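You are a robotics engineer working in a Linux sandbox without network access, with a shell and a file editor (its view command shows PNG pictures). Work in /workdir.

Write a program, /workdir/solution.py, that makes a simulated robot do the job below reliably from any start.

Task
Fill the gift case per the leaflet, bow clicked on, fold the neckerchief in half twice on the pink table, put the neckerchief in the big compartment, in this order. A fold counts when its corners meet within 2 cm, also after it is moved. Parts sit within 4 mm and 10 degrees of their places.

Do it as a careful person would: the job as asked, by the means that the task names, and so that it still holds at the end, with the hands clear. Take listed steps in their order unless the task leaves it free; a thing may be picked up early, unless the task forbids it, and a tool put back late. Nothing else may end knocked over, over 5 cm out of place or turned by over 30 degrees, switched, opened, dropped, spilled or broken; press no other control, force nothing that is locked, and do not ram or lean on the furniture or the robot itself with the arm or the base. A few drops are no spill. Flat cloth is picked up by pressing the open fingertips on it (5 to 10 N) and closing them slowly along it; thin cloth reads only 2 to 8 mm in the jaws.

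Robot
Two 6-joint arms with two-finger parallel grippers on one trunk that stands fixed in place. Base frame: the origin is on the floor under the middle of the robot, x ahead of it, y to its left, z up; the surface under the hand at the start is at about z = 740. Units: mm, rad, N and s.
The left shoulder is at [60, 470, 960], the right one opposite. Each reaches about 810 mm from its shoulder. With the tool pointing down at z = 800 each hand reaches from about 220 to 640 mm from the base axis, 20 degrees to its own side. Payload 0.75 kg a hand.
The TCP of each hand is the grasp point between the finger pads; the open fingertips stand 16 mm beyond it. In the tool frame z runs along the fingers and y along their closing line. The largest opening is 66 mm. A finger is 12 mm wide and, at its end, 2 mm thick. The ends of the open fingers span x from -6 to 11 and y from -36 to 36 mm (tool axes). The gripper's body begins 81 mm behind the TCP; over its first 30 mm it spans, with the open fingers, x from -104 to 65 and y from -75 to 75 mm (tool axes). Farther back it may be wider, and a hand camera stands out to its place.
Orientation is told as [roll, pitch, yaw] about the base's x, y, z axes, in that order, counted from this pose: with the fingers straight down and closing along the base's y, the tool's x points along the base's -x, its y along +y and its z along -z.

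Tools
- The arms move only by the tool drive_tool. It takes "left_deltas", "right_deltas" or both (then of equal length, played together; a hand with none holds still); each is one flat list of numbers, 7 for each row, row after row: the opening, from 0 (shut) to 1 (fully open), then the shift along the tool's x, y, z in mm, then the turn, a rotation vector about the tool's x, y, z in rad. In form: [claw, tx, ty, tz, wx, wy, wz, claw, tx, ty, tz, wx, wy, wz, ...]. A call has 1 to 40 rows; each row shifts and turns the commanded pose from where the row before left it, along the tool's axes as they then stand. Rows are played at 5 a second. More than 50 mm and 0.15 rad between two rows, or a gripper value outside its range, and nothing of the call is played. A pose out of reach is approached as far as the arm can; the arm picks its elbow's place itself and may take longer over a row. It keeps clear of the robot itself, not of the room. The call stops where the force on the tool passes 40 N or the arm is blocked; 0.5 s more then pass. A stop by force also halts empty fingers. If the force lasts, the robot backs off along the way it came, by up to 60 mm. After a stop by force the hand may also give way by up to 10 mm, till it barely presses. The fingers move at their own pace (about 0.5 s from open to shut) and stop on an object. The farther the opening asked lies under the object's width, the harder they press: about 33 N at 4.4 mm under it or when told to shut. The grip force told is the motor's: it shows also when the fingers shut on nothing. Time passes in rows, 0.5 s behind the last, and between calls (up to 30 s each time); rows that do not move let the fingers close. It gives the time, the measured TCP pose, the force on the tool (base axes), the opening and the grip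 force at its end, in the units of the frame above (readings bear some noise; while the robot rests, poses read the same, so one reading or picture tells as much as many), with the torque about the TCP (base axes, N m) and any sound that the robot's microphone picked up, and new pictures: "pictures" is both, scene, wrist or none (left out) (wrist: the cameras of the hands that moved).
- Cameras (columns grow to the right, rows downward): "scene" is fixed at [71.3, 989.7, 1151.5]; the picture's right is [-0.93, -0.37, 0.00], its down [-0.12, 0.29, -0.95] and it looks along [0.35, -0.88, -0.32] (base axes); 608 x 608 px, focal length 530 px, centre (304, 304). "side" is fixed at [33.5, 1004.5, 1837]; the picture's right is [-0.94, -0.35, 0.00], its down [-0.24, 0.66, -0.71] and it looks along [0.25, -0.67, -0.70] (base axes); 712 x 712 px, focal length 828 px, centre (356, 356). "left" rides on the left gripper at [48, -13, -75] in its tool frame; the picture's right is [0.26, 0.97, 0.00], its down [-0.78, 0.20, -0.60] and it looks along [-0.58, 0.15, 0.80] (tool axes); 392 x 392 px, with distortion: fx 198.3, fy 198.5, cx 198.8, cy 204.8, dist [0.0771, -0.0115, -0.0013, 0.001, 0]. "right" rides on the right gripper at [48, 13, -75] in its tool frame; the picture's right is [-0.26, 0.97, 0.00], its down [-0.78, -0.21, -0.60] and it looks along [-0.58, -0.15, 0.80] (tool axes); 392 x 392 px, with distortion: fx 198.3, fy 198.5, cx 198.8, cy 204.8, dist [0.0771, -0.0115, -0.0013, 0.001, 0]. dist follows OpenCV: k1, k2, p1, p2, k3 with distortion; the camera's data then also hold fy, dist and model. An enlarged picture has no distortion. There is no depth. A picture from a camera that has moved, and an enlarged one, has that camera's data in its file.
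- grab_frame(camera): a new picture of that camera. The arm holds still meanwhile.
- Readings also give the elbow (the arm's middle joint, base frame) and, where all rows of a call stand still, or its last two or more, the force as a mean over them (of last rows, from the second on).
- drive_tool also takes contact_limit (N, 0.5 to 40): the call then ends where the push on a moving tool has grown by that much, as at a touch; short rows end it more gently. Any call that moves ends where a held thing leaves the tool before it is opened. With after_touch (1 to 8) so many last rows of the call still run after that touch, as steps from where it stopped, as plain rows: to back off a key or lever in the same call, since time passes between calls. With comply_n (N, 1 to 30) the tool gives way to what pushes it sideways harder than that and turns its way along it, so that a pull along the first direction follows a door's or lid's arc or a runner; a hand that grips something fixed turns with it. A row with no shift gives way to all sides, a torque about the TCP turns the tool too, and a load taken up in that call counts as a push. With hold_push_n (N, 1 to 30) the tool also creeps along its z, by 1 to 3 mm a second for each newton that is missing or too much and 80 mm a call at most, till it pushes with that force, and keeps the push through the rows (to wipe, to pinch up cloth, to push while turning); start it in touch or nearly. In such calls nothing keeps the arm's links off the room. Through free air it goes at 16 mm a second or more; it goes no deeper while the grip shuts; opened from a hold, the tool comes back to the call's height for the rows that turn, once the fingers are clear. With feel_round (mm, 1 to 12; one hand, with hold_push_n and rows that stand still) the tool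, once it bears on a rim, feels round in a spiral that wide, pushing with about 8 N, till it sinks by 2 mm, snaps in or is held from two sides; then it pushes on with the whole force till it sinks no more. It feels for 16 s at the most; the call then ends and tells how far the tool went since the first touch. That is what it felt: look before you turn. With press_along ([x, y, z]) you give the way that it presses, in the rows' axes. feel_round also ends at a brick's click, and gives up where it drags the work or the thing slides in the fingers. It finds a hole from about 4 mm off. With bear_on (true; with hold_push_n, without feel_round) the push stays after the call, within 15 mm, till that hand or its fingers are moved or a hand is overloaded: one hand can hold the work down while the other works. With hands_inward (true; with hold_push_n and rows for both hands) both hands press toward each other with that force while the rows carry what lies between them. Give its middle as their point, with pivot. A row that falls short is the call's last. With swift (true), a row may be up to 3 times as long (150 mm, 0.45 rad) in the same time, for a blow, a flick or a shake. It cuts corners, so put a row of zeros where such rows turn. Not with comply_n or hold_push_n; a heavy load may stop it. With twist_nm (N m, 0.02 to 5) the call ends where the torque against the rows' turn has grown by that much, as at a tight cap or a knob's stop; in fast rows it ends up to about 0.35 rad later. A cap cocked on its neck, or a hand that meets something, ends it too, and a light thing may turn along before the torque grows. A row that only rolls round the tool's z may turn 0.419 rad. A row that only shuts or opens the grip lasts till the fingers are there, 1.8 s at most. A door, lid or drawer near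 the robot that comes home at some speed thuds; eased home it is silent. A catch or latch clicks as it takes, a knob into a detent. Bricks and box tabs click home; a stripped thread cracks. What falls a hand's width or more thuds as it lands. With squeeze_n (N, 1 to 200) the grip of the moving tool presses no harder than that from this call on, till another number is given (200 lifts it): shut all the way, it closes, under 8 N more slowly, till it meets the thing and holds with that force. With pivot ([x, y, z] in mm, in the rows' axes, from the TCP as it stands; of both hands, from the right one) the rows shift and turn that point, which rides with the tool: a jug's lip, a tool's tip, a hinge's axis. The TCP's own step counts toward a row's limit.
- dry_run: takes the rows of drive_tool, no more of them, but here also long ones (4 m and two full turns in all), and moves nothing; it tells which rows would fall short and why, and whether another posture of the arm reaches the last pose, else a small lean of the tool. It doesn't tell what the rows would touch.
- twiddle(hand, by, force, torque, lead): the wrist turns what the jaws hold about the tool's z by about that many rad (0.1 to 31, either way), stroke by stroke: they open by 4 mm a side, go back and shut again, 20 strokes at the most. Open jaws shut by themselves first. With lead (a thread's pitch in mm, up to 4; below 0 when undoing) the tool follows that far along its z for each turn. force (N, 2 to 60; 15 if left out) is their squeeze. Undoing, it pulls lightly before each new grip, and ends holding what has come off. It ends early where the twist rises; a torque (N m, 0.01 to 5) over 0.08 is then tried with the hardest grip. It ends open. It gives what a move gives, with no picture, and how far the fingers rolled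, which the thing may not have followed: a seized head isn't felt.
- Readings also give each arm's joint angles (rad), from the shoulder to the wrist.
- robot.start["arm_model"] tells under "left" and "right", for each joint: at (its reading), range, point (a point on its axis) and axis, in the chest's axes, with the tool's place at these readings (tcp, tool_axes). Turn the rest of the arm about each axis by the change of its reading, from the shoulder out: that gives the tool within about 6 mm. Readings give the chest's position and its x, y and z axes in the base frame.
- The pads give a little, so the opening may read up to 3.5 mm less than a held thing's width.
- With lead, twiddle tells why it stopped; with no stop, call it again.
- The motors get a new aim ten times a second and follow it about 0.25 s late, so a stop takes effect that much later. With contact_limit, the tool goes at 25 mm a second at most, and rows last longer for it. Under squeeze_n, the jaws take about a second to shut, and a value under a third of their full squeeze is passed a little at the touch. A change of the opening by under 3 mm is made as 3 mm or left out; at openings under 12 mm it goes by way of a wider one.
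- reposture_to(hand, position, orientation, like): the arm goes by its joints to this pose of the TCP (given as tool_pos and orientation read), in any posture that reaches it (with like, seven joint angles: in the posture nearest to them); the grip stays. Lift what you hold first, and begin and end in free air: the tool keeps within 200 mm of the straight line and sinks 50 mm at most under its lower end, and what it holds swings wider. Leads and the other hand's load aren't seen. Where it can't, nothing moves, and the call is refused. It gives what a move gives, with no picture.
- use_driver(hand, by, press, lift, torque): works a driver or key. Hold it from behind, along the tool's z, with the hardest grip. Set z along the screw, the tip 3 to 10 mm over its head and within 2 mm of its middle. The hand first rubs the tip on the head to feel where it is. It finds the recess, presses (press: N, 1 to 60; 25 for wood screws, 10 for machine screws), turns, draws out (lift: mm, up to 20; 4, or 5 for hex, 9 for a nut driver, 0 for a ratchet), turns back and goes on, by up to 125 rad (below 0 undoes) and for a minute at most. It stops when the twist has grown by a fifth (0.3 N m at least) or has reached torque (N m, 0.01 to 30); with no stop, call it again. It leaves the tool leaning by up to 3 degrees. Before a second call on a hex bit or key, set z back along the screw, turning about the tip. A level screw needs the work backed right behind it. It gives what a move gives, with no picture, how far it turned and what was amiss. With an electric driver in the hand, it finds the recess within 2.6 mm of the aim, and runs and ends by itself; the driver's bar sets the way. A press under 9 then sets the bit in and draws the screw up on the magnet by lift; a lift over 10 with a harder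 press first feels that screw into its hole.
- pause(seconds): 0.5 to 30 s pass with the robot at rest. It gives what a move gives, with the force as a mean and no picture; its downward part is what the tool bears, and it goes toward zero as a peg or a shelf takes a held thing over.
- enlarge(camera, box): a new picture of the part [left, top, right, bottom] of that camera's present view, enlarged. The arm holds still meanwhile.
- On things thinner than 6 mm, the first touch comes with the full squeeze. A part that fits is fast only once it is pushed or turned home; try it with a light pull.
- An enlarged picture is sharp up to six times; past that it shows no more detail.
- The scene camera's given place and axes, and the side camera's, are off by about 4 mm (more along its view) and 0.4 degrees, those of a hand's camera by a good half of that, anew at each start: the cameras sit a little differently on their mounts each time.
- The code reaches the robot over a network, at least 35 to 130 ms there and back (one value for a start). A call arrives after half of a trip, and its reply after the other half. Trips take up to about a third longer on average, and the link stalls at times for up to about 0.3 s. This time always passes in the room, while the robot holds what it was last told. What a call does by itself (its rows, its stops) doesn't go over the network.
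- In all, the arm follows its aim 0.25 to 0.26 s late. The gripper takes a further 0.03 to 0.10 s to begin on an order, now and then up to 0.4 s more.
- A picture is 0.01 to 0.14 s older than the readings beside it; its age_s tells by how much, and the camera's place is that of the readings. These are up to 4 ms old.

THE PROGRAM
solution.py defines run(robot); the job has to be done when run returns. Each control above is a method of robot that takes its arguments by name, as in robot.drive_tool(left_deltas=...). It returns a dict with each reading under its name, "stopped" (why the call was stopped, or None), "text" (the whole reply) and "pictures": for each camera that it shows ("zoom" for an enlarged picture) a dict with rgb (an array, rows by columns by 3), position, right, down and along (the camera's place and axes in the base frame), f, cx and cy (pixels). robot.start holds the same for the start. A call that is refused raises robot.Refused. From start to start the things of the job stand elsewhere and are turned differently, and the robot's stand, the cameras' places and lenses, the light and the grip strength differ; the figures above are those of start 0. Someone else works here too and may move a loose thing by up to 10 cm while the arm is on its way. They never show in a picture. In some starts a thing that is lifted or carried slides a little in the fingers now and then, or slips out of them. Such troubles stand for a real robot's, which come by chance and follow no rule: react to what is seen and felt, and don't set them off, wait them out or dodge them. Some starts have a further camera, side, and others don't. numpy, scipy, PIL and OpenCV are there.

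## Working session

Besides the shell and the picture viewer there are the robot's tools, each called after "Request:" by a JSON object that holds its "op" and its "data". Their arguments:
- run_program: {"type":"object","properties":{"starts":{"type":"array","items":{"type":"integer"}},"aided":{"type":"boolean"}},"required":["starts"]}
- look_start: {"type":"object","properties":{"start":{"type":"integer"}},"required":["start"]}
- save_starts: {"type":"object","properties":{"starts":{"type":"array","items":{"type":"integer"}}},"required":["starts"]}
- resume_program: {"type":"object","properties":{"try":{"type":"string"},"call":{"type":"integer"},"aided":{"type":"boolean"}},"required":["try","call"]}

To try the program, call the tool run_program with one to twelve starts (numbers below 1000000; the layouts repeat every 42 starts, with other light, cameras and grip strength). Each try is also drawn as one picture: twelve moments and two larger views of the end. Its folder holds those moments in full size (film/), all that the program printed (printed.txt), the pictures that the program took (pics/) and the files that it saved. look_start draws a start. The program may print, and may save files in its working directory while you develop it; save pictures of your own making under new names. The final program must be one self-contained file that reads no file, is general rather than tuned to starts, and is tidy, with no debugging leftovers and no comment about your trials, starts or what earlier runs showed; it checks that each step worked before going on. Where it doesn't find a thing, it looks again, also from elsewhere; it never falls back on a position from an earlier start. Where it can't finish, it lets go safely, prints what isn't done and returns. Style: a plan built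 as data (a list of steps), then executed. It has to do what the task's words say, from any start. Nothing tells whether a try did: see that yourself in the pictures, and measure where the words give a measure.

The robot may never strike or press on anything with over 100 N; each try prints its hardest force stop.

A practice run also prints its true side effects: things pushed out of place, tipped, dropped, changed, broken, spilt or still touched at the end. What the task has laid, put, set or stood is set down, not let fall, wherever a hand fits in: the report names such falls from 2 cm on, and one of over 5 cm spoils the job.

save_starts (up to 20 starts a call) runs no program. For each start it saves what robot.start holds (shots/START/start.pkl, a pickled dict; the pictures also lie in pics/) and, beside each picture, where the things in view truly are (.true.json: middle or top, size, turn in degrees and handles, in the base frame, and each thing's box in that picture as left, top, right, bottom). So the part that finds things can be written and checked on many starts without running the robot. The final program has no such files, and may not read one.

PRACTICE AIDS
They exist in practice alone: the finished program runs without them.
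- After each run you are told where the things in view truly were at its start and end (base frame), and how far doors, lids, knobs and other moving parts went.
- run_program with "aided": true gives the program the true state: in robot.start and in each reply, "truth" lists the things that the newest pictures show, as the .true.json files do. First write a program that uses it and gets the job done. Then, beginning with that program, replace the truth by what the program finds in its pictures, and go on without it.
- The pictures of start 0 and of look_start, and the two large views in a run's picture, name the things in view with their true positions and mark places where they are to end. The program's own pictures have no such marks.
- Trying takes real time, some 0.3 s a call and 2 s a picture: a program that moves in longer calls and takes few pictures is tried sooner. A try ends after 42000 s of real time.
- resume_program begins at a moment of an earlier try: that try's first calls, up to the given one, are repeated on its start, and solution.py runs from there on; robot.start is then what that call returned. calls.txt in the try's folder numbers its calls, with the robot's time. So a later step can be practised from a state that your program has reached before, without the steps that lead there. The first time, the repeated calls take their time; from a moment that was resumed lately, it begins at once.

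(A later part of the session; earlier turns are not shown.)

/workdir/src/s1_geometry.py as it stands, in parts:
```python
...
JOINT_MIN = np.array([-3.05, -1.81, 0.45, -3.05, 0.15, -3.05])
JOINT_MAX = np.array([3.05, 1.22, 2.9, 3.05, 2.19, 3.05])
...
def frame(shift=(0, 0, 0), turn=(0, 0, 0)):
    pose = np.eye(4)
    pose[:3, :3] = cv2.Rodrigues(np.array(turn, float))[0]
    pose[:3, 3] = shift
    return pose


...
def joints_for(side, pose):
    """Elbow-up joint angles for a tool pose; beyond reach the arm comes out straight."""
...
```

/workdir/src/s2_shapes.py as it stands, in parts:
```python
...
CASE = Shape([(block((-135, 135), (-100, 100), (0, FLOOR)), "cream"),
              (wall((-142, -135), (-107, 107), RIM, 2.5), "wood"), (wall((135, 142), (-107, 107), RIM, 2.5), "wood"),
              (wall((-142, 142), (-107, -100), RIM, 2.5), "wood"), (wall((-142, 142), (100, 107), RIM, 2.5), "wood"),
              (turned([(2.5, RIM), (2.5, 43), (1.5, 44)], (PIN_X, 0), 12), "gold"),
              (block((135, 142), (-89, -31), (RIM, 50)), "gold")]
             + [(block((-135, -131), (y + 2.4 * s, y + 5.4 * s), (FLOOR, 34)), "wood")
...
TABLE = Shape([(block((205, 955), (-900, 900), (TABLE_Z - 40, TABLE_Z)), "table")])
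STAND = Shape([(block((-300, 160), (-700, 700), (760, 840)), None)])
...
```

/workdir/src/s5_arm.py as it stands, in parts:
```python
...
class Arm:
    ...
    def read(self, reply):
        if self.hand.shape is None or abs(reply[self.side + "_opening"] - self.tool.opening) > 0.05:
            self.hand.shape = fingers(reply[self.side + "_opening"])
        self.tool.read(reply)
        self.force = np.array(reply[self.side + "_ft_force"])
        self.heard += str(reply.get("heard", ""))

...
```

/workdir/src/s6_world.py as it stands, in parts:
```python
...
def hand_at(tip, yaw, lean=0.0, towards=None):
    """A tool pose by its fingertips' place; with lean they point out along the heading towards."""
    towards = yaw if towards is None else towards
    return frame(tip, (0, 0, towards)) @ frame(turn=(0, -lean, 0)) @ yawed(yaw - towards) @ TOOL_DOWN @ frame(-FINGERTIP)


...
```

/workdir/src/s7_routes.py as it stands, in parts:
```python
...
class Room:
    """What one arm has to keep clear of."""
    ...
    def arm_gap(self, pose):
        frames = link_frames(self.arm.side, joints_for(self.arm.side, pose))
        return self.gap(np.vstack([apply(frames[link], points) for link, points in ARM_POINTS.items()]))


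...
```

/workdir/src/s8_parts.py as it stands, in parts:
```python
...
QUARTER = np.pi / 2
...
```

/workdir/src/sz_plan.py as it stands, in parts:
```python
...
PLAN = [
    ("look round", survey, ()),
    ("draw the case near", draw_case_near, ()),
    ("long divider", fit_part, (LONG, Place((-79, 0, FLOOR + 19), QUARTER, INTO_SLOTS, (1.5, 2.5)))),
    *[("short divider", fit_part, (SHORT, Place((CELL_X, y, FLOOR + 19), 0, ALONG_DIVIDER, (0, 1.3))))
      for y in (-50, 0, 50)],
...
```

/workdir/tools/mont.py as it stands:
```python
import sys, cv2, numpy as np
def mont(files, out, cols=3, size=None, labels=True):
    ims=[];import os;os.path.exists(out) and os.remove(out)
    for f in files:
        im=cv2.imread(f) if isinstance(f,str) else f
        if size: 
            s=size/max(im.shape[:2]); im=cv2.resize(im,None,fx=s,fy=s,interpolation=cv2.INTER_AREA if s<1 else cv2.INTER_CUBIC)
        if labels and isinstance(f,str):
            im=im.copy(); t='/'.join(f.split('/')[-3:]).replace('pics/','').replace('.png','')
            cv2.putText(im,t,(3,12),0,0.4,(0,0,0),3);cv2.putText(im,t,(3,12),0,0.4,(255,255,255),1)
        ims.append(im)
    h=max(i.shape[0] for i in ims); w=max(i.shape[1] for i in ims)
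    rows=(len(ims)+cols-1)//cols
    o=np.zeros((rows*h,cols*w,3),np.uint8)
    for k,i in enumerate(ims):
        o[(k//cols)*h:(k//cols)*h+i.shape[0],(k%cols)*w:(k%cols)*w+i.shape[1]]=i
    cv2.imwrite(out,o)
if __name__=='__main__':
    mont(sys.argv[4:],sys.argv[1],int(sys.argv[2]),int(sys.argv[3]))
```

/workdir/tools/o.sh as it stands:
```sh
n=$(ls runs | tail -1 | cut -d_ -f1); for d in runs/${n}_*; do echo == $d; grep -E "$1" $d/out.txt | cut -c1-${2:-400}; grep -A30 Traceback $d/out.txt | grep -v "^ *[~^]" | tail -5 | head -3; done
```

```bash
cd /workdir && cat src/s6_world.py src/s7_routes.py src/sz_plan.py && sh tools/o.sh 'STOP|REL|TEST|GAPS|END|FLAT' 300
```

```text
# ---------------------------------------------------------------------------------------------
# The workplace as the robot knows it
# ---------------------------------------------------------------------------------------------

def surface_points(shape, spacing):
    """Points along all edges of a shape."""
    starts, ends = shape.points[shape.edges[:, 0]], shape.points[shape.edges[:, 1]]
    points = np.vstack([np.linspace(a, b, int(norm(b - a) / spacing) + 2) for a, b in zip(starts, ends)])
    return points[np.unique((points / (spacing / 2)).round(), axis=0, return_index=True)[1]]


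ARM_POINTS = {link: surface_points(ARM_SHAPES[link], 18) for link in (3, 5)}
FINGER_POINTS = surface_points(fingers(20), 9)


def hand_at(tip, yaw, lean=0.0, towards=None):
    """A tool pose by its fingertips' place; with lean they point out along the heading towards."""
    towards = yaw if towards is None else towards
    return frame(tip, (0, 0, towards)) @ frame(turn=(0, -lean, 0)) @ yawed(yaw - towards) @ TOOL_DOWN @ frame(-FINGERTIP)


class World:
    def __init__(self, robot):
        self.robot, self.belief, self.dice = robot, Belief(), np.random.default_rng(0)
        self.arms = {side: Arm(robot, self.belief, side) for side in SHOULDERS}
        self.cameras, self.balances, self.first_views = {}, {}, {}
        self.case, self.cloth, self.racks, self.parts, self.things = None, None, [], [], []
        for name, picture in robot.start["pictures"].items():
            self.add_camera(name, picture)
        self.fixed_cameras = [name for name in self.cameras if name not in self.arms]

    def add_camera(self, name, picture):
        axes = Rotation.from_matrix(np.array([picture[key] for key in ("right", "down", "along")]).T)
        pose = frame(picture["position"], axes.as_rotvec())
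        if name in self.arms:
            tool = self.arms[name].tool
            camera = Node(self.belief, tool, inv(tool.pose()) @ pose, (2.5, 2, 3.5, 0.004, 0.004, 0.004), name=name)
        else:
            camera = Node(self.belief, None, pose, (6, 6, 6, 0.006, 0.006, 0.006), name=name)
        view = View(picture, camera)
        pixels = view.project(block(np.arange(230, 700, 10), np.arange(-450, 450, 10), [TABLE_Z]))
        colours = sample(view.rgb, pixels[view.shows(pixels)][None])[0]
        pink = (abs(tint(colours) - COLOURS["table"][0]) < (0.13, 0.18, 0.6)).all(1)
        self.cameras[name] = camera
        self.balances[name] = TABLE_RGB / np.median(colours[pink], 0) if pink.sum() > 50 else np.ones(3)
        self.first_views[name] = View(picture, camera, self.balances[name], self.arm_shapes())

    def add(self, name, shape):
        return Node(self.belief, None, np.eye(4), np.zeros(6), shape, name)

    def scene(self, without=None):
        """The things on the table and the furniture, as (shape, pose)."""
        return [(TABLE, np.eye(4)), (STAND, np.eye(4))] + [(node.shape, node.pose()) for node in self.things
                                                           if node is not without]

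    def arm_shapes(self):
        return [entry for arm in self.arms.values() for entry in arm.shapes()]

    def develop(self, name, picture):
        """A view in which the known things have their usual brightness."""
        view = View(picture, self.cameras[name], self.balances[name], self.arm_shapes())
        pixels = view.grid(24)
        colours, tints = cast(view, self.scene() + view.arms, pixels)[3], sample(view.tints, pixels[None])[0]
        excess = [0.0] * 10
        for colour, weight in (("table", 4), ("cream", 2), ("rack", 1), ("wood", 1), ("purple", 1)):
            misses = tints[colours == colour] - COLOURS[colour][0]
            excess += list(misses[norm(misses[:, :2], axis=1) < 0.12, 2]) * weight
        return View(picture, view.camera, self.balances[name] * np.exp(-1.1 * np.median(excess)), view.arms)

    def picture(self, name, points=None):
        """A new view from a camera, enlarged round the given points; None if it can't show them."""
        camera, whole = self.cameras[name], self.first_views[name]
        if points is None:
            return self.develop(name, self.robot.grab_frame(camera=name)["pictures"][name])
        pixels = whole.project(apply(whole.pose @ inv(camera.pose()), points))
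        if not whole.shows(pixels).any():
            return None
        pixels = np.clip(pixels, 0, whole.size)
        width = int(np.clip(np.ptp(pixels, axis=0).max() * 1.1 + 16, whole.size[0] / 6, whole.size.min()))
        corner = np.clip((pixels.min(0) + pixels.max(0) - width) / 2, 0, whole.size - width).astype(int)
        reply = self.robot.enlarge(camera=name, box=[*corner.tolist(), *(corner + width).tolist()])
        return self.develop(name, reply["pictures"]["zoom"])

    def pictures(self, arm, points=None):
        views = [self.picture(name, points) for name in self.fixed_cameras + [arm.side]]
        return [view for view in views if view]

    def fit(self, views, node, need=0.5):
        return fit(views, node, self.scene(node), self.dice, need)

    def choose(self, node, views, guesses, enough=np.inf):
        """Keeps the best confirmed of the guesses (bonus, pose or None for the present one, spread)."""
        before = best = (UNSEEN + 0.08, self.belief.mean, self.belief.cov, node.parent, node.anchor)
        for bonus, pose, spread in guesses:
            self.belief.mean, self.belief.cov = before[1].copy(), before[2].copy()
            node.parent, node.anchor = before[3:]
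            if pose is None:
                node.loosen(spread)
            else:
                node.put(None, pose, spread)
            merit = bonus + self.fit(views, node, 0)
            note("candidate", node.name, node.pose()[:3, 3], bonus, merit - bonus)  # DEV
            if merit > best[0]:
                best = (merit, self.belief.mean, self.belief.cov, node.parent, node.anchor)
            if best[0] > enough:
                break
        _, self.belief.mean, self.belief.cov, node.parent, node.anchor = best
        return best is not before

    def identify(self, node, views, candidates, spread):
        """Puts the node at one of the candidates (score, pose), if the views confirm it."""
        guesses = [(0.5 * score - 0.05, pose, spread) for score, pose in candidates
                   if score > max(0.04, 0.5 * candidates[0][0])]
        found = self.choose(node, views, guesses)
        if found and node not in self.things:
            self.things.append(node)
        return found

    def track(self, node, views, spread, scales=(1, 4, 4, 12)):
        """Measures a node again that has likely moved by the spread, but maybe by much more."""
        return self.choose(node, views, [(-0.03 * np.log(scale), None, np.multiply(spread, scale))
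                                         for scale in scales], 0.7)


# ---------------------------------------------------------------------------------------------
# Finding a way
# ---------------------------------------------------------------------------------------------

class Room:
    """What one arm has to keep clear of."""

    def __init__(self, world, arm, ignore=(), parked=False):
        self.arm = arm
        solids = [(TABLE, np.eye(4)), (STAND, np.eye(4))]
        solids += [(node.shape, node.pose()) for node in world.things if node not in ignore and node is not arm.held]
        solids += [entry for other in world.arms.values() if other is not arm and not parked for entry in other.shapes()]
        self.solids = [(shape, inv(pose)) for shape, pose in solids]

    def gap(self, points, enough=30.0):
        gap = enough
        for shape, inverse in self.solids:
            local = apply(inverse, points)
            local = local[((local > shape.low - gap) & (local < shape.high + gap)).all(1)]
            if len(local):
                gap = min(gap, shape.distances(local).min())
        return gap

    def arm_gap(self, pose):
        frames = link_frames(self.arm.side, joints_for(self.arm.side, pose))
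        return self.gap(np.vstack([apply(frames[link], points) for link, points in ARM_POINTS.items()]))


def finger_points(opening):
    return FINGER_POINTS + np.sign(FINGER_POINTS) * (0, opening / 2 - 10, 0)


def within_reach(arm, pose):
    """The pose, shifted level towards or away from the shoulder as little as it takes."""
    outwards = unit((pose[:3, 3] - LINKS[5, 2] * pose[:3, 2] - SHOULDERS[arm.side]) * (1, 1, 0))
    for shift in sorted(range(-400, 200, 5), key=abs):
        if arm.reaches(frame(outwards * shift) @ pose):
            return frame(outwards * shift) @ pose
    raise Trouble("out of reach")


def upright_hand(arm, tip, yaw, margin=0.08):
    """The least leaning pose that brings the fingertips there."""
    for lean in np.arange(0, 1.15, 0.04):
        pose = hand_at(tip, yaw, lean, heading(tip - SHOULDERS[arm.side]))
        if arm.reaches(pose, margin):
            return pose
    return None


def route(arm, goal, load, height, tuck):
    """Poses that lift the load to the height, swing it over, tucked in by so many mm, and lower it."""
    def lifted(pose):
        return raised(pose, max(0, TABLE_Z + height - apply(pose, load)[:, 2].min()))

    start = arm.pose()
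    ends = [within_reach(arm, lifted(pose)) for pose in (start, goal)]
    first, last = (joints_for(arm.side, pose) for pose in ends)
    count = int(max(norm(ends[1][:3, 3] - ends[0][:3, 3]) / 35, abs(last - first).max() / 0.13, tuck / 12)) + 1
    swing = []
    for share in np.arange(1, count) / count:
        pose = link_frames(arm.side, first + (last - first) * share)[-1]
        inwards = unit((SHOULDERS[arm.side] - pose[:3, 3]) * (1, 1, 0))
        swing.append(within_reach(arm, lifted(frame(inwards * tuck * np.sin(np.pi * share)) @ pose)))
    return line(start, ends[0], 22) + swing + ends[1:] + line(ends[1], goal, 18)


def travel(world, arm, goal):
    """Takes the hand to the goal, over and round whatever is in the way."""
    room, load = Room(world, arm), finger_points(max(arm.grip, arm.tool.opening))
    if arm.held:
        load = np.r_[load, apply(arm.held.local(), surface_points(arm.held.shape, 12))]

    def clearance(pose):
        return min(room.gap(apply(pose, load)), room.arm_gap(pose))

    wanted, routes = min(14, clearance(arm.pose()) - 1, clearance(goal) - 1), []
    lowest = 0 if norm((goal - arm.pose())[:2, 3]) < 20 else 62
    for tuck, height in itertools.product((0, 70, 140), (lowest, 90, 118, 170)):
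        poses = route(arm, goal, load, height, tuck)
        routes.append((min(map(clearance, poses)), poses))
        if routes[-1][0] >= wanted:
            break
    gap, poses = max(routes, key=lambda entry: entry[0])
    if gap < min(wanted, 3) - 2:
        raise Trouble("no free way for the arm")
    arm.follow([arm.tool.readings_at(pose) for pose in poses])


def park(world, arm):
    rest = hand_at(SHOULDERS[arm.side] * (1, 1.25, 1) + (250, 0, 0), 0)
    if norm(arm.pose()[:3, 3] - rest[:3, 3]) > 60:
        travel(world, arm, rest)


def make_way(world, arm):
    for other in world.arms.values():
        if other is not arm:
            park(world, other)


# ---------------------------------------------------------------------------------------------
# The plan
# ---------------------------------------------------------------------------------------------

CELL_X = -108.25
INTO_SLOTS = [(0, 0, 34), (0, 0, 21)]
ALONG_DIVIDER = [(-3, 0, 41), (-3, 0, 35), (1.4, 0, 33.5), (1.4, 0, 26), (0, 0, 21)]
INTO_CELL = [(0, 0, 42), (0, 0, 10)]
PLAN = [
    ("look round", survey, ()),
    ("draw the case near", draw_case_near, ()),
    ("long divider", fit_part, (LONG, Place((-79, 0, FLOOR + 19), QUARTER, INTO_SLOTS, (1.5, 2.5)))),
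    *[("short divider", fit_part, (SHORT, Place((CELL_X, y, FLOOR + 19), 0, ALONG_DIVIDER, (0, 1.3))))
      for y in (-50, 0, 50)],
    ("incense box", fit_part, (INCENSE, Place((CELL_X, -75.5, FLOOR + 39), 0, INTO_CELL))),
    ("soap box", fit_part, (SOAP, Place((CELL_X, 75.5, FLOOR + 39), 0, INTO_CELL))),
    ("amber oil bottle", fit_part, (AMBER, Place((CELL_X, -25, FLOOR + 45), 0, INTO_CELL))),
    ("rose water bottle", fit_part, (ROSE, Place((CELL_X, 25, FLOOR + 45), 0, INTO_CELL))),
    ("greeting card", fit_part,
     (GREETING, Place((PIN_X, CLIP_Y, RIM + 23), QUARTER, [(0, 0, 16), (0, 0, 5)], (1.5, 0)))),
    ("bow", fit_part, (RIBBON, Place((PIN_X, 0, RIM + 12), 0, [(0, 0, 11), (0, 0, 2)], (1.5, 1.5), clicks=True))),
]
TRIES = 6


def carry_out(world, name, action, arguments):
    """Repeats a step till its own checks pass; tells whether they did."""
    for _ in range(TRIES):
        try:
            let_go(world)
            action(world, *arguments)
            return True
        except (Trouble, world.robot.Refused) as trouble:
            print(f"{name}: {trouble}")
            note("TROUBLE", trouble)  # DEV
    return False
== runs/042_start1
118 FLAT [[-170, 170, 0], [-170, -170, 0], [170, -170, 0], [170, 170, 0]]
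122 STOP ["left hand out of reach, approached as fa: row 4 (row 4: the arm would meet the robot's body; short by 6.0 mm and 0.0 rad)"]
  File "solution.py", line 826, in drive
    play(rows, **options)
  File "solution.py", line 842, in play
== runs/042_start15
119 FLAT [[-170, 170, 0], [-170, -170, 0], [170, -170, 0], [170, 170, 0]]
128 STOP ["left hand out of reach, approached as fa: row 2 (row 2: the arm would meet the robot's body; short by 7.0 mm and 0.017 rad)"]
  File "solution.py", line 842, in play
    raise Trouble("the arm was stopped")
<run_path>.Trouble: the arm was stopped
== runs/042_start3
124 FLAT [[-170, 170, 0], [-169, -170, 0], [170, -170, 0], [170, 170, 0]]
155 TEST 1 ['left', 'right'] [1.3, 1.8] [0.8, 1.8] 17
155 REL 1held [[-2, 13, 5]] [[0, -17, 9]]
164 REL 1over [[-1, 12, 5]] [[1, -17, 9]]
169 REL 1land [[-1, 13, 0], [12, 24, -18]] [[2, -17, 10], [23, -21, -4]]
  File "solution.py", line 1627, in lean_into_reach
    raise Trouble("out of reach")
<run_path>.Trouble: out of reach
== runs/042_start7
116 FLAT [[-171, 170, 0], [-169, -170, 0], [170, -170, 0], [170, 170, 0]]
143 TEST 1 ['left', 'right'] [1.8, 1.8] [1.6, 1.8] 31
143 REL 1held [[-20, 27, 6]] [[0, -18, 28]]
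151 REL 1over [[-5, 33, 11]] [[2, -19, 26]]
  File "solution.py", line 1627, in lean_into_reach
    raise Trouble("out of reach")
<run_path>.Trouble: out of reach
```

```bash
cd /workdir && cat src/dev.py && sed -n 1,152p src/s2_shapes.py | grep -n -A14 -E "^def fingers|^ARM_SHAPES|^def sheet|^FINGER_POINTS" | head -80; grep -n -A14 -E "^def (hand_at|strain|spins|on_table|around|look_round)" src/s8_parts.py src/s9_assembly.py src/s3_belief.py | cut -d- -f3- | head -90
```

```text
import contextlib, pickle, time, os, traceback
np.set_printoptions(precision=2, suppress=True, linewidth=200)
DEV = dict(n=0, t=0.0, moves=[], draw=True, dir='.', last=None)


def note(*words):
    print('%.0f' % DEV['t'], *[('%.2f' % w if isinstance(w, (float, np.floating)) else w.round(1) if isinstance(w, np.ndarray) and w.dtype.kind == 'f' else w) for w in words])


def record(reply):
    DEV['t'] = reply['time_s']
    if reply['stopped'] or 'short' in reply['text'] or 'measured one' in reply['text']:
        note('STOP', [l[:40] + l[40:].split('as the arm can')[-1][:90] for l in reply['text'].split('\n') if 'stopped in' in l or 'reach' in l])


def trace(view, node, outline, share):
    if not DEV['draw']:
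        return
    if not hasattr(view, 'im'):
        DEV['n'] += 1
        view.id = DEV['n']
        view.im = np.clip(view.rgb[..., ::-1], 0, 255).astype(np.uint8).copy()
        view.k = 0
    if len(outline) >= 12:
        view.pose = view.camera.pose()
        off, q = outline.match(2)
        for u, g in zip(outline.pixels, q):
            cv2.circle(view.im, tuple(np.round(u * 16).astype(int)), 6, (0, 255, 0) if g > 0.25 else (255, 255, 0), -1, cv2.LINE_AA, 4)
        view.k += 1
        cv2.putText(view.im, '%s %.2f' % (node.name, share), (3, 14 + 12 * view.k), 0, 0.4, (255, 255, 255), 1)
    cv2.imwrite('%s/v%03d_%s.jpg' % (DEV['dir'], view.id, view.camera.name), view.im, [1, 92])


class Recorder:
    def __init__(self, robot):
        self.robot, self.start, self.Refused, self.log, self.truth = robot, robot.start, robot.Refused, [('start', {}, robot.start)], {}

    def __getattr__(self, name):
        def call(**k):
            r = getattr(self.robot, name)(**k)
            self.log.append((name, k, r))
            if r.get('truth'):
                new = {t['name'] for t in r['truth']}
                same = DEV.get('truth_t') == DEV['t']
                DEV['truth'] = r['truth'] + [t for t in DEV.get('truth') or [] if t['name'] not in new or (same and t['centre'] not in [u.get('centre') for u in r['truth']] if 'centre' in t else False)]
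                DEV['truth_t'] = DEV['t']
            return r
        return call


def devrun(main):
    def go(robot):
        rec = Recorder(robot)
        with contextlib.redirect_stdout(open('out.txt', 'w', buffering=1)):
            try:
                t = time.time()
                main(rec)
            except Exception:
                print(traceback.format_exc())
            finally:
                print('real', time.time() - t, 'cpu', time.process_time())
                pickle.dump(DEV['moves'], open('moves.pkl', 'wb'))
                pickle.dump(DEV.get('shots'), open('shots.pkl', 'wb'))
                pickle.dump([(n, k, {a: ({c: {d: e for d, e in p.items() if d != 'rgb'} for c, p in b.items()} if a == 'pictures' else b) for a, b in r.items()}) for n, k, r in rec.log], open('log.pkl', 'wb'))
    return go


def compare(world, names=None):
    tr = DEV.get('truth') or []
    c = [t for t in tr if t['name'] == 'gift case']
    if not c:
        return
    M = frame((*c[0]['centre'][:2], 740), (0, 0, np.radians(c[0]['yaw'] + 90))) @ inv(world.case.pose())
    out = []
    for p in world.things:
        T = M @ p.pose()
        ts = [t for t in tr if t['name'] == p.name]
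        if names and (p.name not in names or p is not next(x for x in world.parts if x.name == p.name and not x.place)):
            continue
        if ts:
            t = min(ts, key=lambda t: norm(T[:3, 3] - t['centre']))
            n = 360 / getattr(getattr(p, 'kind', None), 'symmetry', 4)
            out.append('%s %s %.0f' % (p.name[:5], (T[:3, 3] - t['centre']).round(1), 0 if n < 20 else (np.degrees(heading(T[:, 0])) - t.get('yaw', 0) + 45) % 90 - 45))
        else:
            out.append('%s @%s %.0f' % (p.name[:7], T[:3, 3].round(), np.degrees(heading(T[:, 0]))))
    note('ERR', '; '.join(out), 'MISSING', [p.name for p in world.parts if p not in world.things])


def snap(world):
    nodes = list(world.cameras.values()) + [a.hand for a in world.arms.values()] + [world.case] + world.racks + world.parts
    nodes += [n for n in world.things if n not in nodes]
    nodes = [n for n in nodes if isinstance(n, Node)]
    ref = lambda p: None if p is None else p.side if isinstance(p, Tool) else nodes.index(p)
    shapes = {id(v): k for k, v in globals().items() if isinstance(v, Shape)}
    kinds = {id(v): k for k, v in globals().items() if isinstance(v, Kind)}
    places = [a[1] for _, _, a in PLAN if len(a) == 2]
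    return dict(mean=world.belief.mean.copy(), cov=world.belief.cov.astype(np.float64), t=DEV['t'], truth=DEV.get('truth'),
                nodes=[dict(name=n.name, parent=ref(n.parent), anchor=n.anchor, slots=n.slots, shape=shapes.get(id(n.shape)), kind=kinds.get(id(getattr(n, 'kind', None))),
                            place=places.index(n.place) if getattr(n, 'place', None) in places else None, thing=n in world.things) for n in nodes],
                arms={s: (a.tool.joints, 0, a.tool.opening, a.grip, ref(a.held) if isinstance(a.held, Node) else None) for s, a in world.arms.items()})


def _develop(self, name, picture, old=World.develop):
    view = old(self, name, picture)
    view.shot = dict(call=len(getattr(self.robot, 'log', [])) - 1, camera=name, fits=[])
    DEV.setdefault('shots', []).append(view.shot)
    view.shot['state'] = snap(self)
    return view


def _fit(self, views, node, *a, old=World.fit, **k):
    for view in views:
        if hasattr(view, 'shot') and not view.shot['fits']:
            view.shot['state'] = snap(self)
    share = old(self, views, node, *a, **k)
    for view in views:
        if hasattr(view, 'shot'):
            view.shot['fits'].append((int(node.slots[0]), node.name, share))
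    return share


World.develop, World.fit = _develop, _fit


def true_misfit(part, place):
    tr = DEV.get('truth') or []
    c = [t for t in tr if t['name'] == 'gift case']
    ts = [t for t in tr if t['name'] == part.name]
    if not c or not ts:
        return None
    M = inv(frame((*c[0]['centre'][:2], 740), (0, 0, np.radians(c[0]['yaw'] + 90))))
    t = min(ts, key=lambda t: norm(apply(M, t['centre']) - place.local[:3, 3]))
    return '%s yaw %s tilt %s case %s %s' % ((apply(M, t['centre']) - place.local[:3, 3]).round(1), t['yaw'], t.get('tilt'), c[0]['centre'][:2], c[0]['yaw'])


def all_steps(robot, first=0, last=99):
    world = DEV['world'] = World(robot)
    for name, f, a in PLAN[:2] + PLAN[max(first, 2):last]:
        note('STEP', name)
        if not carry_out(world, name, f, a):
            return note('FAILED', name)


def see(world, tag='', cams=None, r=None):
    """dev: true corners, and a zoomed picture round them"""
    c = DEV.get('corners')
    pts = None if c is None else np.r_[c + 60, c - 60, [a.tip() for a in world.arms.values() if norm(a.tip() - c.mean(0)) < 330] or c] if r is None else r
    for cam in cams or world.fixed_cameras[-1:]:
        v = world.picture(cam, pts)
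        DEV['k'] = DEV.get('k', 0) + 1
        cv2.imwrite('c%02d_%s.jpg' % (DEV['k'], tag), np.clip(v.rgb[..., ::-1], 0, 255).astype(np.uint8))
    t = [t for t in DEV.get('truth') or [] if t['name'] == 'neckerchief']
    if t:
        t = t[0]
        c = DEV['corners'] = np.array(t['own_corners'], float)
        note('SEE', tag, (c - (0, 0, 740)).astype(int).tolist(), t.get('lies_open'), t['top_z'] - 740, [a.tool.opening for a in world.arms.values()], {k: v for k, v in t.items() if k not in ('name', 'centre', 'corners', 'top_z', 'own_corners', 'lies_open', 'box')})
        return c


def variant():
    for k in range(99):
        try:
            os.mkdir('/workdir/tmp/var/%d' % k)
            note('VARIANT', k)
            return k
        except FileExistsError:
            pass


def grips(world, arms, gs, **k):
    r = world.robot.drive_tool(**{a.side + '_deltas': [v for g in gs for v in (g / 66, *[0] * 6)] for a in arms}, **k)
    for a in arms:
        a.read(r)
        a.grip = gs[-1]


def top(world, cam='right'):
    t = [t for t in world.robot.grab_frame(camera=cam)['truth'] if t['name'] == 'neckerchief'][0]
    DEV['corners'] = np.array(t['own_corners'], float)
    return int(t['top_z'] - 740)


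def draw_silhouette(views, grid, mask, free):
    ims = [np.uint8(np.clip(sample(v.rgb, v.project(grid))[..., ::-1], 0, 255)) * v.shows(v.project(grid))[..., None] for v in views]
    ims = [cv2.resize(i, None, fx=2, fy=2) for i in ims]
    for i in ims:
        cv2.drawContours(i, cv2.findContours(cv2.resize(np.uint8(mask), None, fx=2, fy=2), cv2.RETR_LIST, cv2.CHAIN_APPROX_NONE)[0], -1, (0, 255, 0), 1)
    DEV['k'] = DEV.get('k', 0) + 1
    cv2.imwrite('s%02d.jpg' % DEV['k'], np.hstack([i[110:-110, 110:-110][::-1] for i in ims]))
91:def sheet(length, width):
92-    return Shape([(centred(length, width, 1.1) + 0.55 * UP, "purple")])
93-
94-
95-def bottle(liquid, cap):
96-    return Shape([(turned([(19, -45), (19, 12.5), (12, 20)]), liquid),
97-                  (turned([(12.4, 20), (12.4, 42.5), (11.7, 44.3), (10, 45)]), cap)])
98-
99-
100-def petal(profile, width, eighths):
101-    """A flat solid from (radius, height) pairs, turned by so many eighths of a circle."""
102-    return apply(yawed(eighths * np.pi / 4), [(r, y, z) for r, z in profile for y in (-width / 2, width / 2)])
103-
104-
105:def fingers(opening):
106-    """Both fingers in the tool frame."""
107-    blade = np.vstack([block((-0.65, 9.7), (0, 0.25), (16,)), block((20.1,), (3.7, 22.5), (-35,)),
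108-                       block((-25.9,), (7, 11), (-55,))])
109-    knuckle = np.vstack([block((21.4 + 7.1 * np.cos(a),), (9.6, 25), (-48.8 + 7.1 * np.sin(a),))
110-                         for a in np.radians([-10, 20, 50, 80, 110, 150, 200])])
111-    root = np.vstack([block((28.2,), (9.1, 26), (-49.8,)), block((-29,), (6, 25), (-55, -70)),
112-                      block((23,), (9.1, 27), (-70,))])
113-    return Shape([((points + (0, opening / 2, 0)) * (1, side, 1), colour) for side in (1, -1)
114-                  for points, colour in ((blade, "black"), (knuckle, "black"), (root, None))])
115-
116-
117-# The case's frame lies on the table under its middle; x points to the wall with pin and clip.
118-FLOOR, RIM, PIN_X, CLIP_Y = 6.0, 36.0, 138.6, -60.0
119-CASE = Shape([(block((-135, 135), (-100, 100), (0, FLOOR)), "cream"),
--
149:ARM_SHAPES = {1: Shape([(block((-35, 35), (-50, 50), (-120, 80)), None), (block((-20, 20), (-25, 25), (0, 300)), None)]),
150-              3: Shape([(block((-28, 28), (-48, 48), (-25, 110)), None), (block((-24, 24), (-30, 30), (110, 315)), None)]),
151-              5: Shape([(block((-33, 33), (-80, 80), (-102, -70)), None), (block((-28, 28), (-32, 32), (-205, -102)), None),
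152-                        (block((-118, -25), (-26, 26), (-148, -97)), None), (block((49, 70), (-25, 25), (-102, -76)), None)])}
src/s8_parts.py:10:def spins(count, span=2 * np.pi):
    return np.arange(count) * span / count


class Kind:
    """A sort of part.  It is held across its y axis, with the fingertips at one of the grips (x, z)."""

    def __init__(self, name, shape, colour, symmetry, width, grips, squeeze, rocking=0.002):
        self.name, self.shape, self.colour, self.symmetry = name, shape, colour, symmetry
        self.width, self.grips, self.squeeze = width, grips, squeeze
        self.slip = np.array([1, 0.05 + 5 * rocking, 1, rocking, 0.025 + rocking, rocking])
        self.standing = frame((0, 0, -shape.low[2])), spins(36 // symmetry, 2 * np.pi / symmetry)
        self.lying = frame((0, 0, -shape.low[1]), (QUARTER, 0, 0)), spins(36)



src/s8_parts.py:40:def look_round(world, arm):
    """Views of this arm's half of the table; the case and the fingers in them calibrate the arm."""
    sign, case, views = np.sign(SHOULDERS[arm.side][1]), world.case.pose(), []
    make_way(world, arm)
    arm.grip = FULL_OPENING
    for x, y, z, yaw in LOOKOUTS:
        travel(world, arm, within_reach(arm, hand_at((case[0, 3] + x, case[1, 3] + sign * y, z), sign * yaw)))
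        view = world.picture(arm.side)
        world.track(world.case, [view], np.zeros(6))
        world.fit([view], arm.hand)
        views.append(view.keep())
    return views


def find_case(world):

src/s9_assembly.py:29:def strain(arm, pose, lift):
    """How awkward a pose is for the arm; infinite if it, or the pose so much higher, is out of reach."""
    lean = np.arccos(np.clip(-pose[2, 2], -1, 1))
    if lean > 1.25:
        return np.inf
    joints = arm.tool.readings_at(pose)
    margin = min((joints - JOINT_MIN).min(), (JOINT_MAX - joints).min())
    if margin < 0.04 or not arm.reaches(raised(pose, lift)):
        return np.inf
    return lean + 0.05 / margin + 0.08 * abs(joints[5]) + 0.1 * abs(joints[3])


def best_turn(room, kind, pose, grasp, opening, lift):
    """Of the tool poses that the part's symmetry allows for a grasp: (cost, pose) of the best."""
    options = [pose @ yawed(angle) @ grasp for angle in spins(kind.symmetry)]

src/s9_assembly.py:71:def around(node, margin):
    low, high = node.shape.low - margin, node.shape.high + margin
    return apply(node.pose(), block(*zip(low, high)))


def sight_landmarks(world, arm, views):
    """Brings the case, and with it the arm's calibration, up to date."""
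    world.track(world.case, views, on_table(0.8, 0.006))
    for node in world.racks + [part for part in world.parts if part.place and part.kind in (LONG, SHORT)]:
        world.fit(views, node, 0.55)
    if not arm.held:
        world.fit([view for view in views if view.camera.name == arm.side], arm.hand, 0.55)


def check_loose_parts(world, views):

src/s3_belief.py:7:def on_table(shift, turn):
    """The spread of a pose that can only slide and turn on a level surface."""
    return shift, shift, 0, 0, 0, turn


def twists(axes, origins):
    """Motions (velocity at the base origin, spin) for turns about the given lines."""
    return np.c_[np.cross(origins, axes), axes].T


def free_twists(axes, origin):
    return np.c_[np.r_[axes, np.zeros((3, 3))], twists(axes.T, origin)]


class Belief:
```

```bash
cd /workdir && ls runs/042_start3 runs/042_start7 && python3 tools/mont.py tmp/m.png 4 392 runs/042_start3/[cw]0*.jpg runs/042_start7/[cw]0*.jpg
```

```text
runs/042_start3:
c03_1up.jpg
c04_1over.jpg
calls.txt
film
film.png
log.pkl
moves.pkl
out.txt
pics
printed.txt
shots.pkl
solution.py
w01_1l.jpg
w02_1r.jpg

runs/042_start7:
c03_1up.jpg
c04_1over.jpg
calls.txt
film
film.png
log.pkl
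moves.pkl
out.txt
pics
printed.txt
shots.pkl
solution.py
w01_1l.jpg
w02_1r.jpg
```

View /workdir/tmp/m.png

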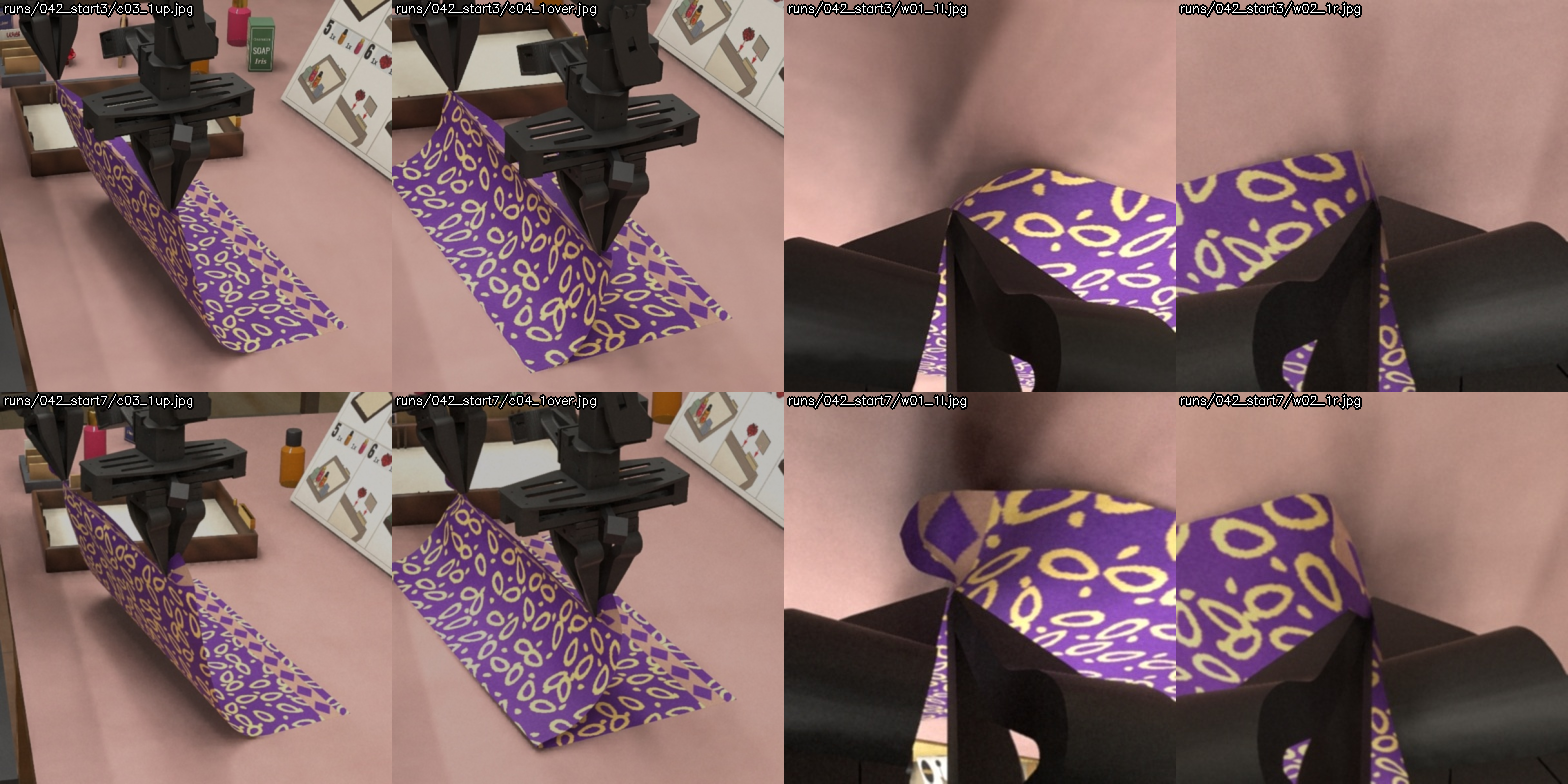

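```bash
cd /workdir && sed -n 117,152p src/s2_shapes.py && sed -n 1,27p src/s9_assembly.py && grep -n -A45 "^def draw_case_near" src/s9_assembly.py | cut -d- -f2- && cat > tmp/map.py <<'E'
import glob
exec(''.join(open(f).read() for f in sorted(glob.glob('/workdir/src/s*.py'))))
def note(*a): pass
class A:
    def __init__(s, side): s.side = side; s.held = None
    def reaches(s, pose, margin=0.03):
        j = joints_for(s.side, pose); return bool((j > JOINT_MIN + margin).all() and (j < JOINT_MAX - margin).all())
def room_for(arm, K):
    r = Room.__new__(Room); r.arm = arm
    solids = [(TABLE, np.eye(4)), (STAND, np.eye(4)), (CASE, K)] + [(a[0].shape, K @ a[1].local) for _, _, a in PLAN if len(a) == 2 and isinstance(a[0], Kind)]
    r.solids = [(s, inv(p)) for s, p in solids]; return r
if __name__ == '__main__':
    L = A('left'); room = room_for(L, frame((396, 66, 740)))
    for yaw, rolls in ((0.2, [0]), (0.2, [0, 0.1, 0.2, 0.3]), (0.5, [0])):
        print('yaw', yaw, rolls); xs = list(range(250, 300, 15)) + list(range(320, 500, 25))
        print('     ' + ''.join('%10d' % x for x in xs))
        for y in range(-80, -220, -15):
            row = ''
            for x in xs:
                best = None
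                for roll in rolls:
                    for lean in np.arange(0, 1, 0.02):
                        P = frame((x, y, 742), (0, 0, yaw)) @ frame(turn=(0, -roll, 0)) @ hand_at((0, 0, 0), -QUARTER, lean)
                        if L.reaches(P, 0.07):
                            g = room.arm_gap(P)
                            if best is None or g > best[0] + 0.5: best = (g, lean, roll)
                            break
                row += '%10s' % ('-' if best is None else '%d/%d/%d' % (best[0], np.degrees(best[1]), np.degrees(best[2])))
            print('%5d' % y + row)
E
python3 tmp/map.py
```

```text
# The case's frame lies on the table under its middle; x points to the wall with pin and clip.
FLOOR, RIM, PIN_X, CLIP_Y = 6.0, 36.0, 138.6, -60.0
CASE = Shape([(block((-135, 135), (-100, 100), (0, FLOOR)), "cream"),
              (wall((-142, -135), (-107, 107), RIM, 2.5), "wood"), (wall((135, 142), (-107, 107), RIM, 2.5), "wood"),
              (wall((-142, 142), (-107, -100), RIM, 2.5), "wood"), (wall((-142, 142), (100, 107), RIM, 2.5), "wood"),
              (turned([(2.5, RIM), (2.5, 43), (1.5, 44)], (PIN_X, 0), 12), "gold"),
              (block((135, 142), (-89, -31), (RIM, 50)), "gold")]
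             + [(block((-135, -131), (y + 2.4 * s, y + 5.4 * s), (FLOOR, 34)), "wood")
                for y in (-50, 0, 50) for s in (1, -1)]
             + [(block((-79 + 2.9 * s, -79 + 5.9 * s), (96 * end, 100 * end), (FLOOR, 34)), "wood")
                for end in (1, -1) for s in (1, -1)])
LONG_RACK = Shape([(block((-110, 110), (-18, 18), (0, 18)), "rack")])
SHORT_RACK = Shape([(block((-34, 34), (-66, 66), (0, 18)), "rack")])
LEAFLET = Shape([(np.vstack([block((0, 5), (-210, 210), (0,)), block((122, 127), (-210, 210), (265,))]), "paper"),
                 (np.vstack([block((8, 193), (-170, 170), (0,)), block((118,), (-170, 170), (230,))]), None)])
TABLE = Shape([(block((205, 955), (-900, 900), (TABLE_Z - 40, TABLE_Z)), "table")])
STAND = Shape([(block((-300, 160), (-700, 700), (760, 840)), None)])

# Each loose part's frame lies in its middle.
LONG_DIVIDER = Shape([(centred(199, 5, 38), "ply")]
                     + [(block((x - 5.4, x + 5.4), (2.5 * face, 6.5 * face), (-19, 9)), "wood")
                        for x in (-50, 0, 50) for face in (1, -1)])
SHORT_DIVIDER = Shape([(centred(53, 4, 38), "ply")])
CLOTH = sheet(340, 340)
CARD = Shape([(centred(50, 2, 42), "card")])
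BOW = Shape([(turned([(8.1, -12), (8.1, 0)]), "red")]
            + [(petal([(3, 1.5), (12.5, -1.9), (16.5, -0.4), (19.2, 2.6), (17.8, 5), (13.4, 4.7)], 8.2, k), "red")
               for k in range(8)]
            + [(petal([(3, 0), (14.4, 0.4), (15.4, 9.6), (13.9, 13), (7.8, 14.8), (0, 9.8)], 0.6, k + 0.5), "red")
               for k in range(8)])

# The arm's bulk, by the link that carries it.
ARM_SHAPES = {1: Shape([(block((-35, 35), (-50, 50), (-120, 80)), None), (block((-20, 20), (-25, 25), (0, 300)), None)]),
              3: Shape([(block((-28, 28), (-48, 48), (-25, 110)), None), (block((-24, 24), (-30, 30), (110, 315)), None)]),
              5: Shape([(block((-33, 33), (-80, 80), (-102, -70)), None), (block((-28, 28), (-32, 32), (-205, -102)), None),
                        (block((-118, -25), (-26, 26), (-148, -97)), None), (block((49, 70), (-25, 25), (-102, -76)), None)])}


# ---------------------------------------------------------------------------------------------
# Filling the case
# ---------------------------------------------------------------------------------------------

class Place:
    """Where a part belongs in the case, or rests in another holder.

    The way in leads through the given offsets from there, with the hand stirring by so many mm
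    along x and y.
    """

    def __init__(self, middle, yaw, way, stir=(0, 0), clicks=False, holder=None):
        self.local, self.way = frame(middle, (0, 0, yaw)), np.array(way, float)
        self.stir, self.clicks, self.holder, self.height = stir, clicks, holder, way[0][2] + 5

    def pose(self, world, offset=(0, 0, 0)):
        return (self.holder or world.case).pose() @ frame(offset) @ self.local

    def offsets(self):
        pace = 0.5 if any(self.stir) else 4.0
        steps = np.vstack([np.linspace(a, b, int((a - b)[2] / pace) + 2)[1:] for a, b in zip(self.way, self.way[1:])])
        angles = np.arange(len(steps) - 2)
        steps[:-2, :2] += np.c_[np.cos(angles), np.sin(angles)] * self.stir
        return steps

276:def draw_case_near(world):
    """Where the clip is at the very end of the arm's reach, pulls the case up to 3 cm nearer."""
    card, case = next(part for part in world.parts if part.kind is GREETING), world.case.pose()
    arm = min(world.arms.values(), key=lambda a: norm(card.pose()[:3, 3] - SHOULDERS[a.side]))
    excess = norm((apply(case, (PIN_X, CLIP_Y, 0)) - arm.tool.mount.pose()[:3, 3])[:2]) - 655
    handle = np.array([-112, 103.5 * np.sign(SHOULDERS[arm.side][1]), 0])
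    room, hull = Room(world, arm, [world.case], parked=True), surface_points(CASE, 15) + (0, 0, 10)
    pulls = [unit(handle) * length for length in (30, 24, 18, 12) if length < excess]
    pulls = [pull for pull in pulls if room.gap(apply(case, hull + pull)) > 7]
    grasp = hand_at(handle + (0, 0, 22), 0)
    if not pulls or not arm.reaches(case @ grasp) or room.gap(apply(case @ grasp, finger_points(24))) < 4:
        return
    make_way(world, arm)
    arm.grip = 24
    travel(world, arm, raised(case @ grasp, 30))
    arm.settle(raised(case @ grasp, 20), 2.0)
    arm.move(case @ grasp)
    arm.set_grip(0, squeeze_n=30)
    arm.move(case @ frame(pulls[0]) @ inv(case) @ arm.pose(), step=4)
    world.case.anchor = world.case.anchor @ frame(pulls[0])
    arm.set_grip(18)
    arm.move(raised(arm.pose(), 60))
    world.track(world.case, world.pictures(arm, around(world.case, 20)), on_table(4, 0.03))
    note("PULLED", inv(case) @ world.case.pose()[:, 3], true_misfit(card, PLAN[-1][2][1]))  # DEV
yaw 0.2 [0]
            250       265       280       295       320       345       370       395       420       445       470       495
  -80     5/0/0     8/1/0     7/2/0     4/4/0     1/6/0   -2/10/0   13/13/0    9/18/0   20/22/0   17/28/0    0/36/0    1/50/0
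  -95     4/3/0     4/4/0     3/5/0     0/8/0   -3/10/0   -3/13/0   19/18/0   17/21/0   18/27/0   19/34/0   -1/43/0         -
 -110     3/6/0    -1/9/0   -2/10/0   -3/11/0   -2/14/0   -2/18/0   17/21/0   17/26/0   17/32/0   13/40/0         -         -
 -125    2/11/0    6/12/0    4/13/0    1/16/0    4/19/0    1/22/0   11/26/0   12/32/0    5/37/0    0/49/0         -         -
 -140    0/14/0   11/17/0    9/18/0    5/20/0    5/22/0    6/27/0    9/32/0   -1/37/0   -1/45/0         -         -         -
 -155    0/19/0   12/21/0   17/22/0   15/24/0   14/27/0   12/32/0    3/37/0    0/44/0         -         -         -         -
 -170   -1/24/0   11/26/0   25/27/0   23/29/0   19/33/0   13/37/0    3/44/0         -         -         -         -         -
 -185   -4/29/0    9/30/0   24/33/0   26/35/0   21/40/0   11/45/0         -         -         -         -         -         -
 -200   -6/34/0    8/36/0   22/38/0   25/42/0   14/48/0         -         -         -         -         -         -         -
 -215   -8/41/0    6/44/0   14/48/0         -         -         -         -         -         -         -         -         -
yaw 0.2 [0, 0.1, 0.2, 0.3]
            250       265       280       295       320       345       370       395       420       445       470       495
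  -80     5/0/0    11/0/5     9/1/5    7/2/11     1/6/0   -2/10/0   13/13/0   14/16/5   20/22/0   23/25/5  10/28/11   3/36/11
  -95     4/3/0     6/4/5    7/4/11    5/5/17   -3/10/0   -3/13/0   19/18/0   17/21/0   18/27/0   19/34/0   5/30/17   1/45/11
 -110     3/6/0     2/8/5    3/9/17   2/10/17   0/12/11   2/14/17   17/21/0   20/24/5   17/32/0   14/35/5   6/37/17         -
 -125    2/11/0    6/12/0  10/12/11  10/13/17    8/17/5   3/19/11   11/26/0   13/28/5    6/35/5   2/40/11  -3/49/17         -
 -140    0/14/0   11/17/0   13/17/5  14/18/17  11/20/17   9/24/11  10/27/17   5/32/11   -1/45/0  -2/45/17         -         -
 -155    0/19/0   12/21/0   18/21/5  20/22/11  19/25/17  17/28/17  14/33/11   7/37/17   0/45/17         -         -         -
 -170   -1/24/0   11/26/0   25/27/0   26/28/5  26/30/17  20/34/17  16/38/17  -2/49/11         -         -         -         -
 -185   -4/29/0    9/30/0   24/33/0   29/34/5  27/36/11  20/42/11         -         -         -         -         -         -
 -200   -6/34/0    8/36/0   22/38/0   25/42/0   16/45/5         -         -         -         -         -         -         -
 -215   -8/41/0    6/44/0   14/48/0         -         -         -         -         -         -         -         -         -
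yaw 0.5 [0]
            250       265       280       295       320       345       370       395       420       445       470       495
  -80     4/0/0     3/1/0     2/2/0     5/3/0     1/6/0   -3/10/0    1/12/0   19/17/0   25/20/0   20/25/0    6/30/0    0/37/0
  -95     2/3/0     5/4/0     3/5/0     0/8/0   -3/10/0   -4/13/0   -1/17/0   16/20/0   25/25/0   20/29/0    9/35/0    0/43/0
 -110     0/6/0     8/9/0    5/10/0   -2/11/0   -6/14/0    2/17/0    5/20/0   13/25/0   14/29/0    8/34/0    1/41/0         -
 -125   -3/11/0   10/12/0    9/13/0    3/16/0    0/18/0    3/21/0    4/25/0   10/29/0    4/34/0    0/40/0         -         -
 -140   -6/16/0    6/17/0   14/18/0   10/19/0    6/22/0    6/26/0   12/29/0    5/34/0    0/40/0   -3/49/0         -         -
 -155  -10/20/0    1/21/0   15/22/0   19/24/0   15/27/0   11/30/0    9/35/0    4/40/0   -2/48/0         -         -         -
 -170  -13/25/0   -2/26/0   11/27/0   24/29/0   24/33/0   16/36/0   13/41/0         -         -         -         -         -
 -185  -16/29/0   -6/32/0    7/33/0   20/35/0   28/38/0   20/43/0         -         -         -         -         -         -
 -200  -20/36/0  -10/37/0    2/40/0   16/42/0   14/48/0         -         -         -         -         -         -         -
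 -215  -29/44/0  -15/46/0   -2/50/0         -         -         -         -         -         -         -         -         -
```

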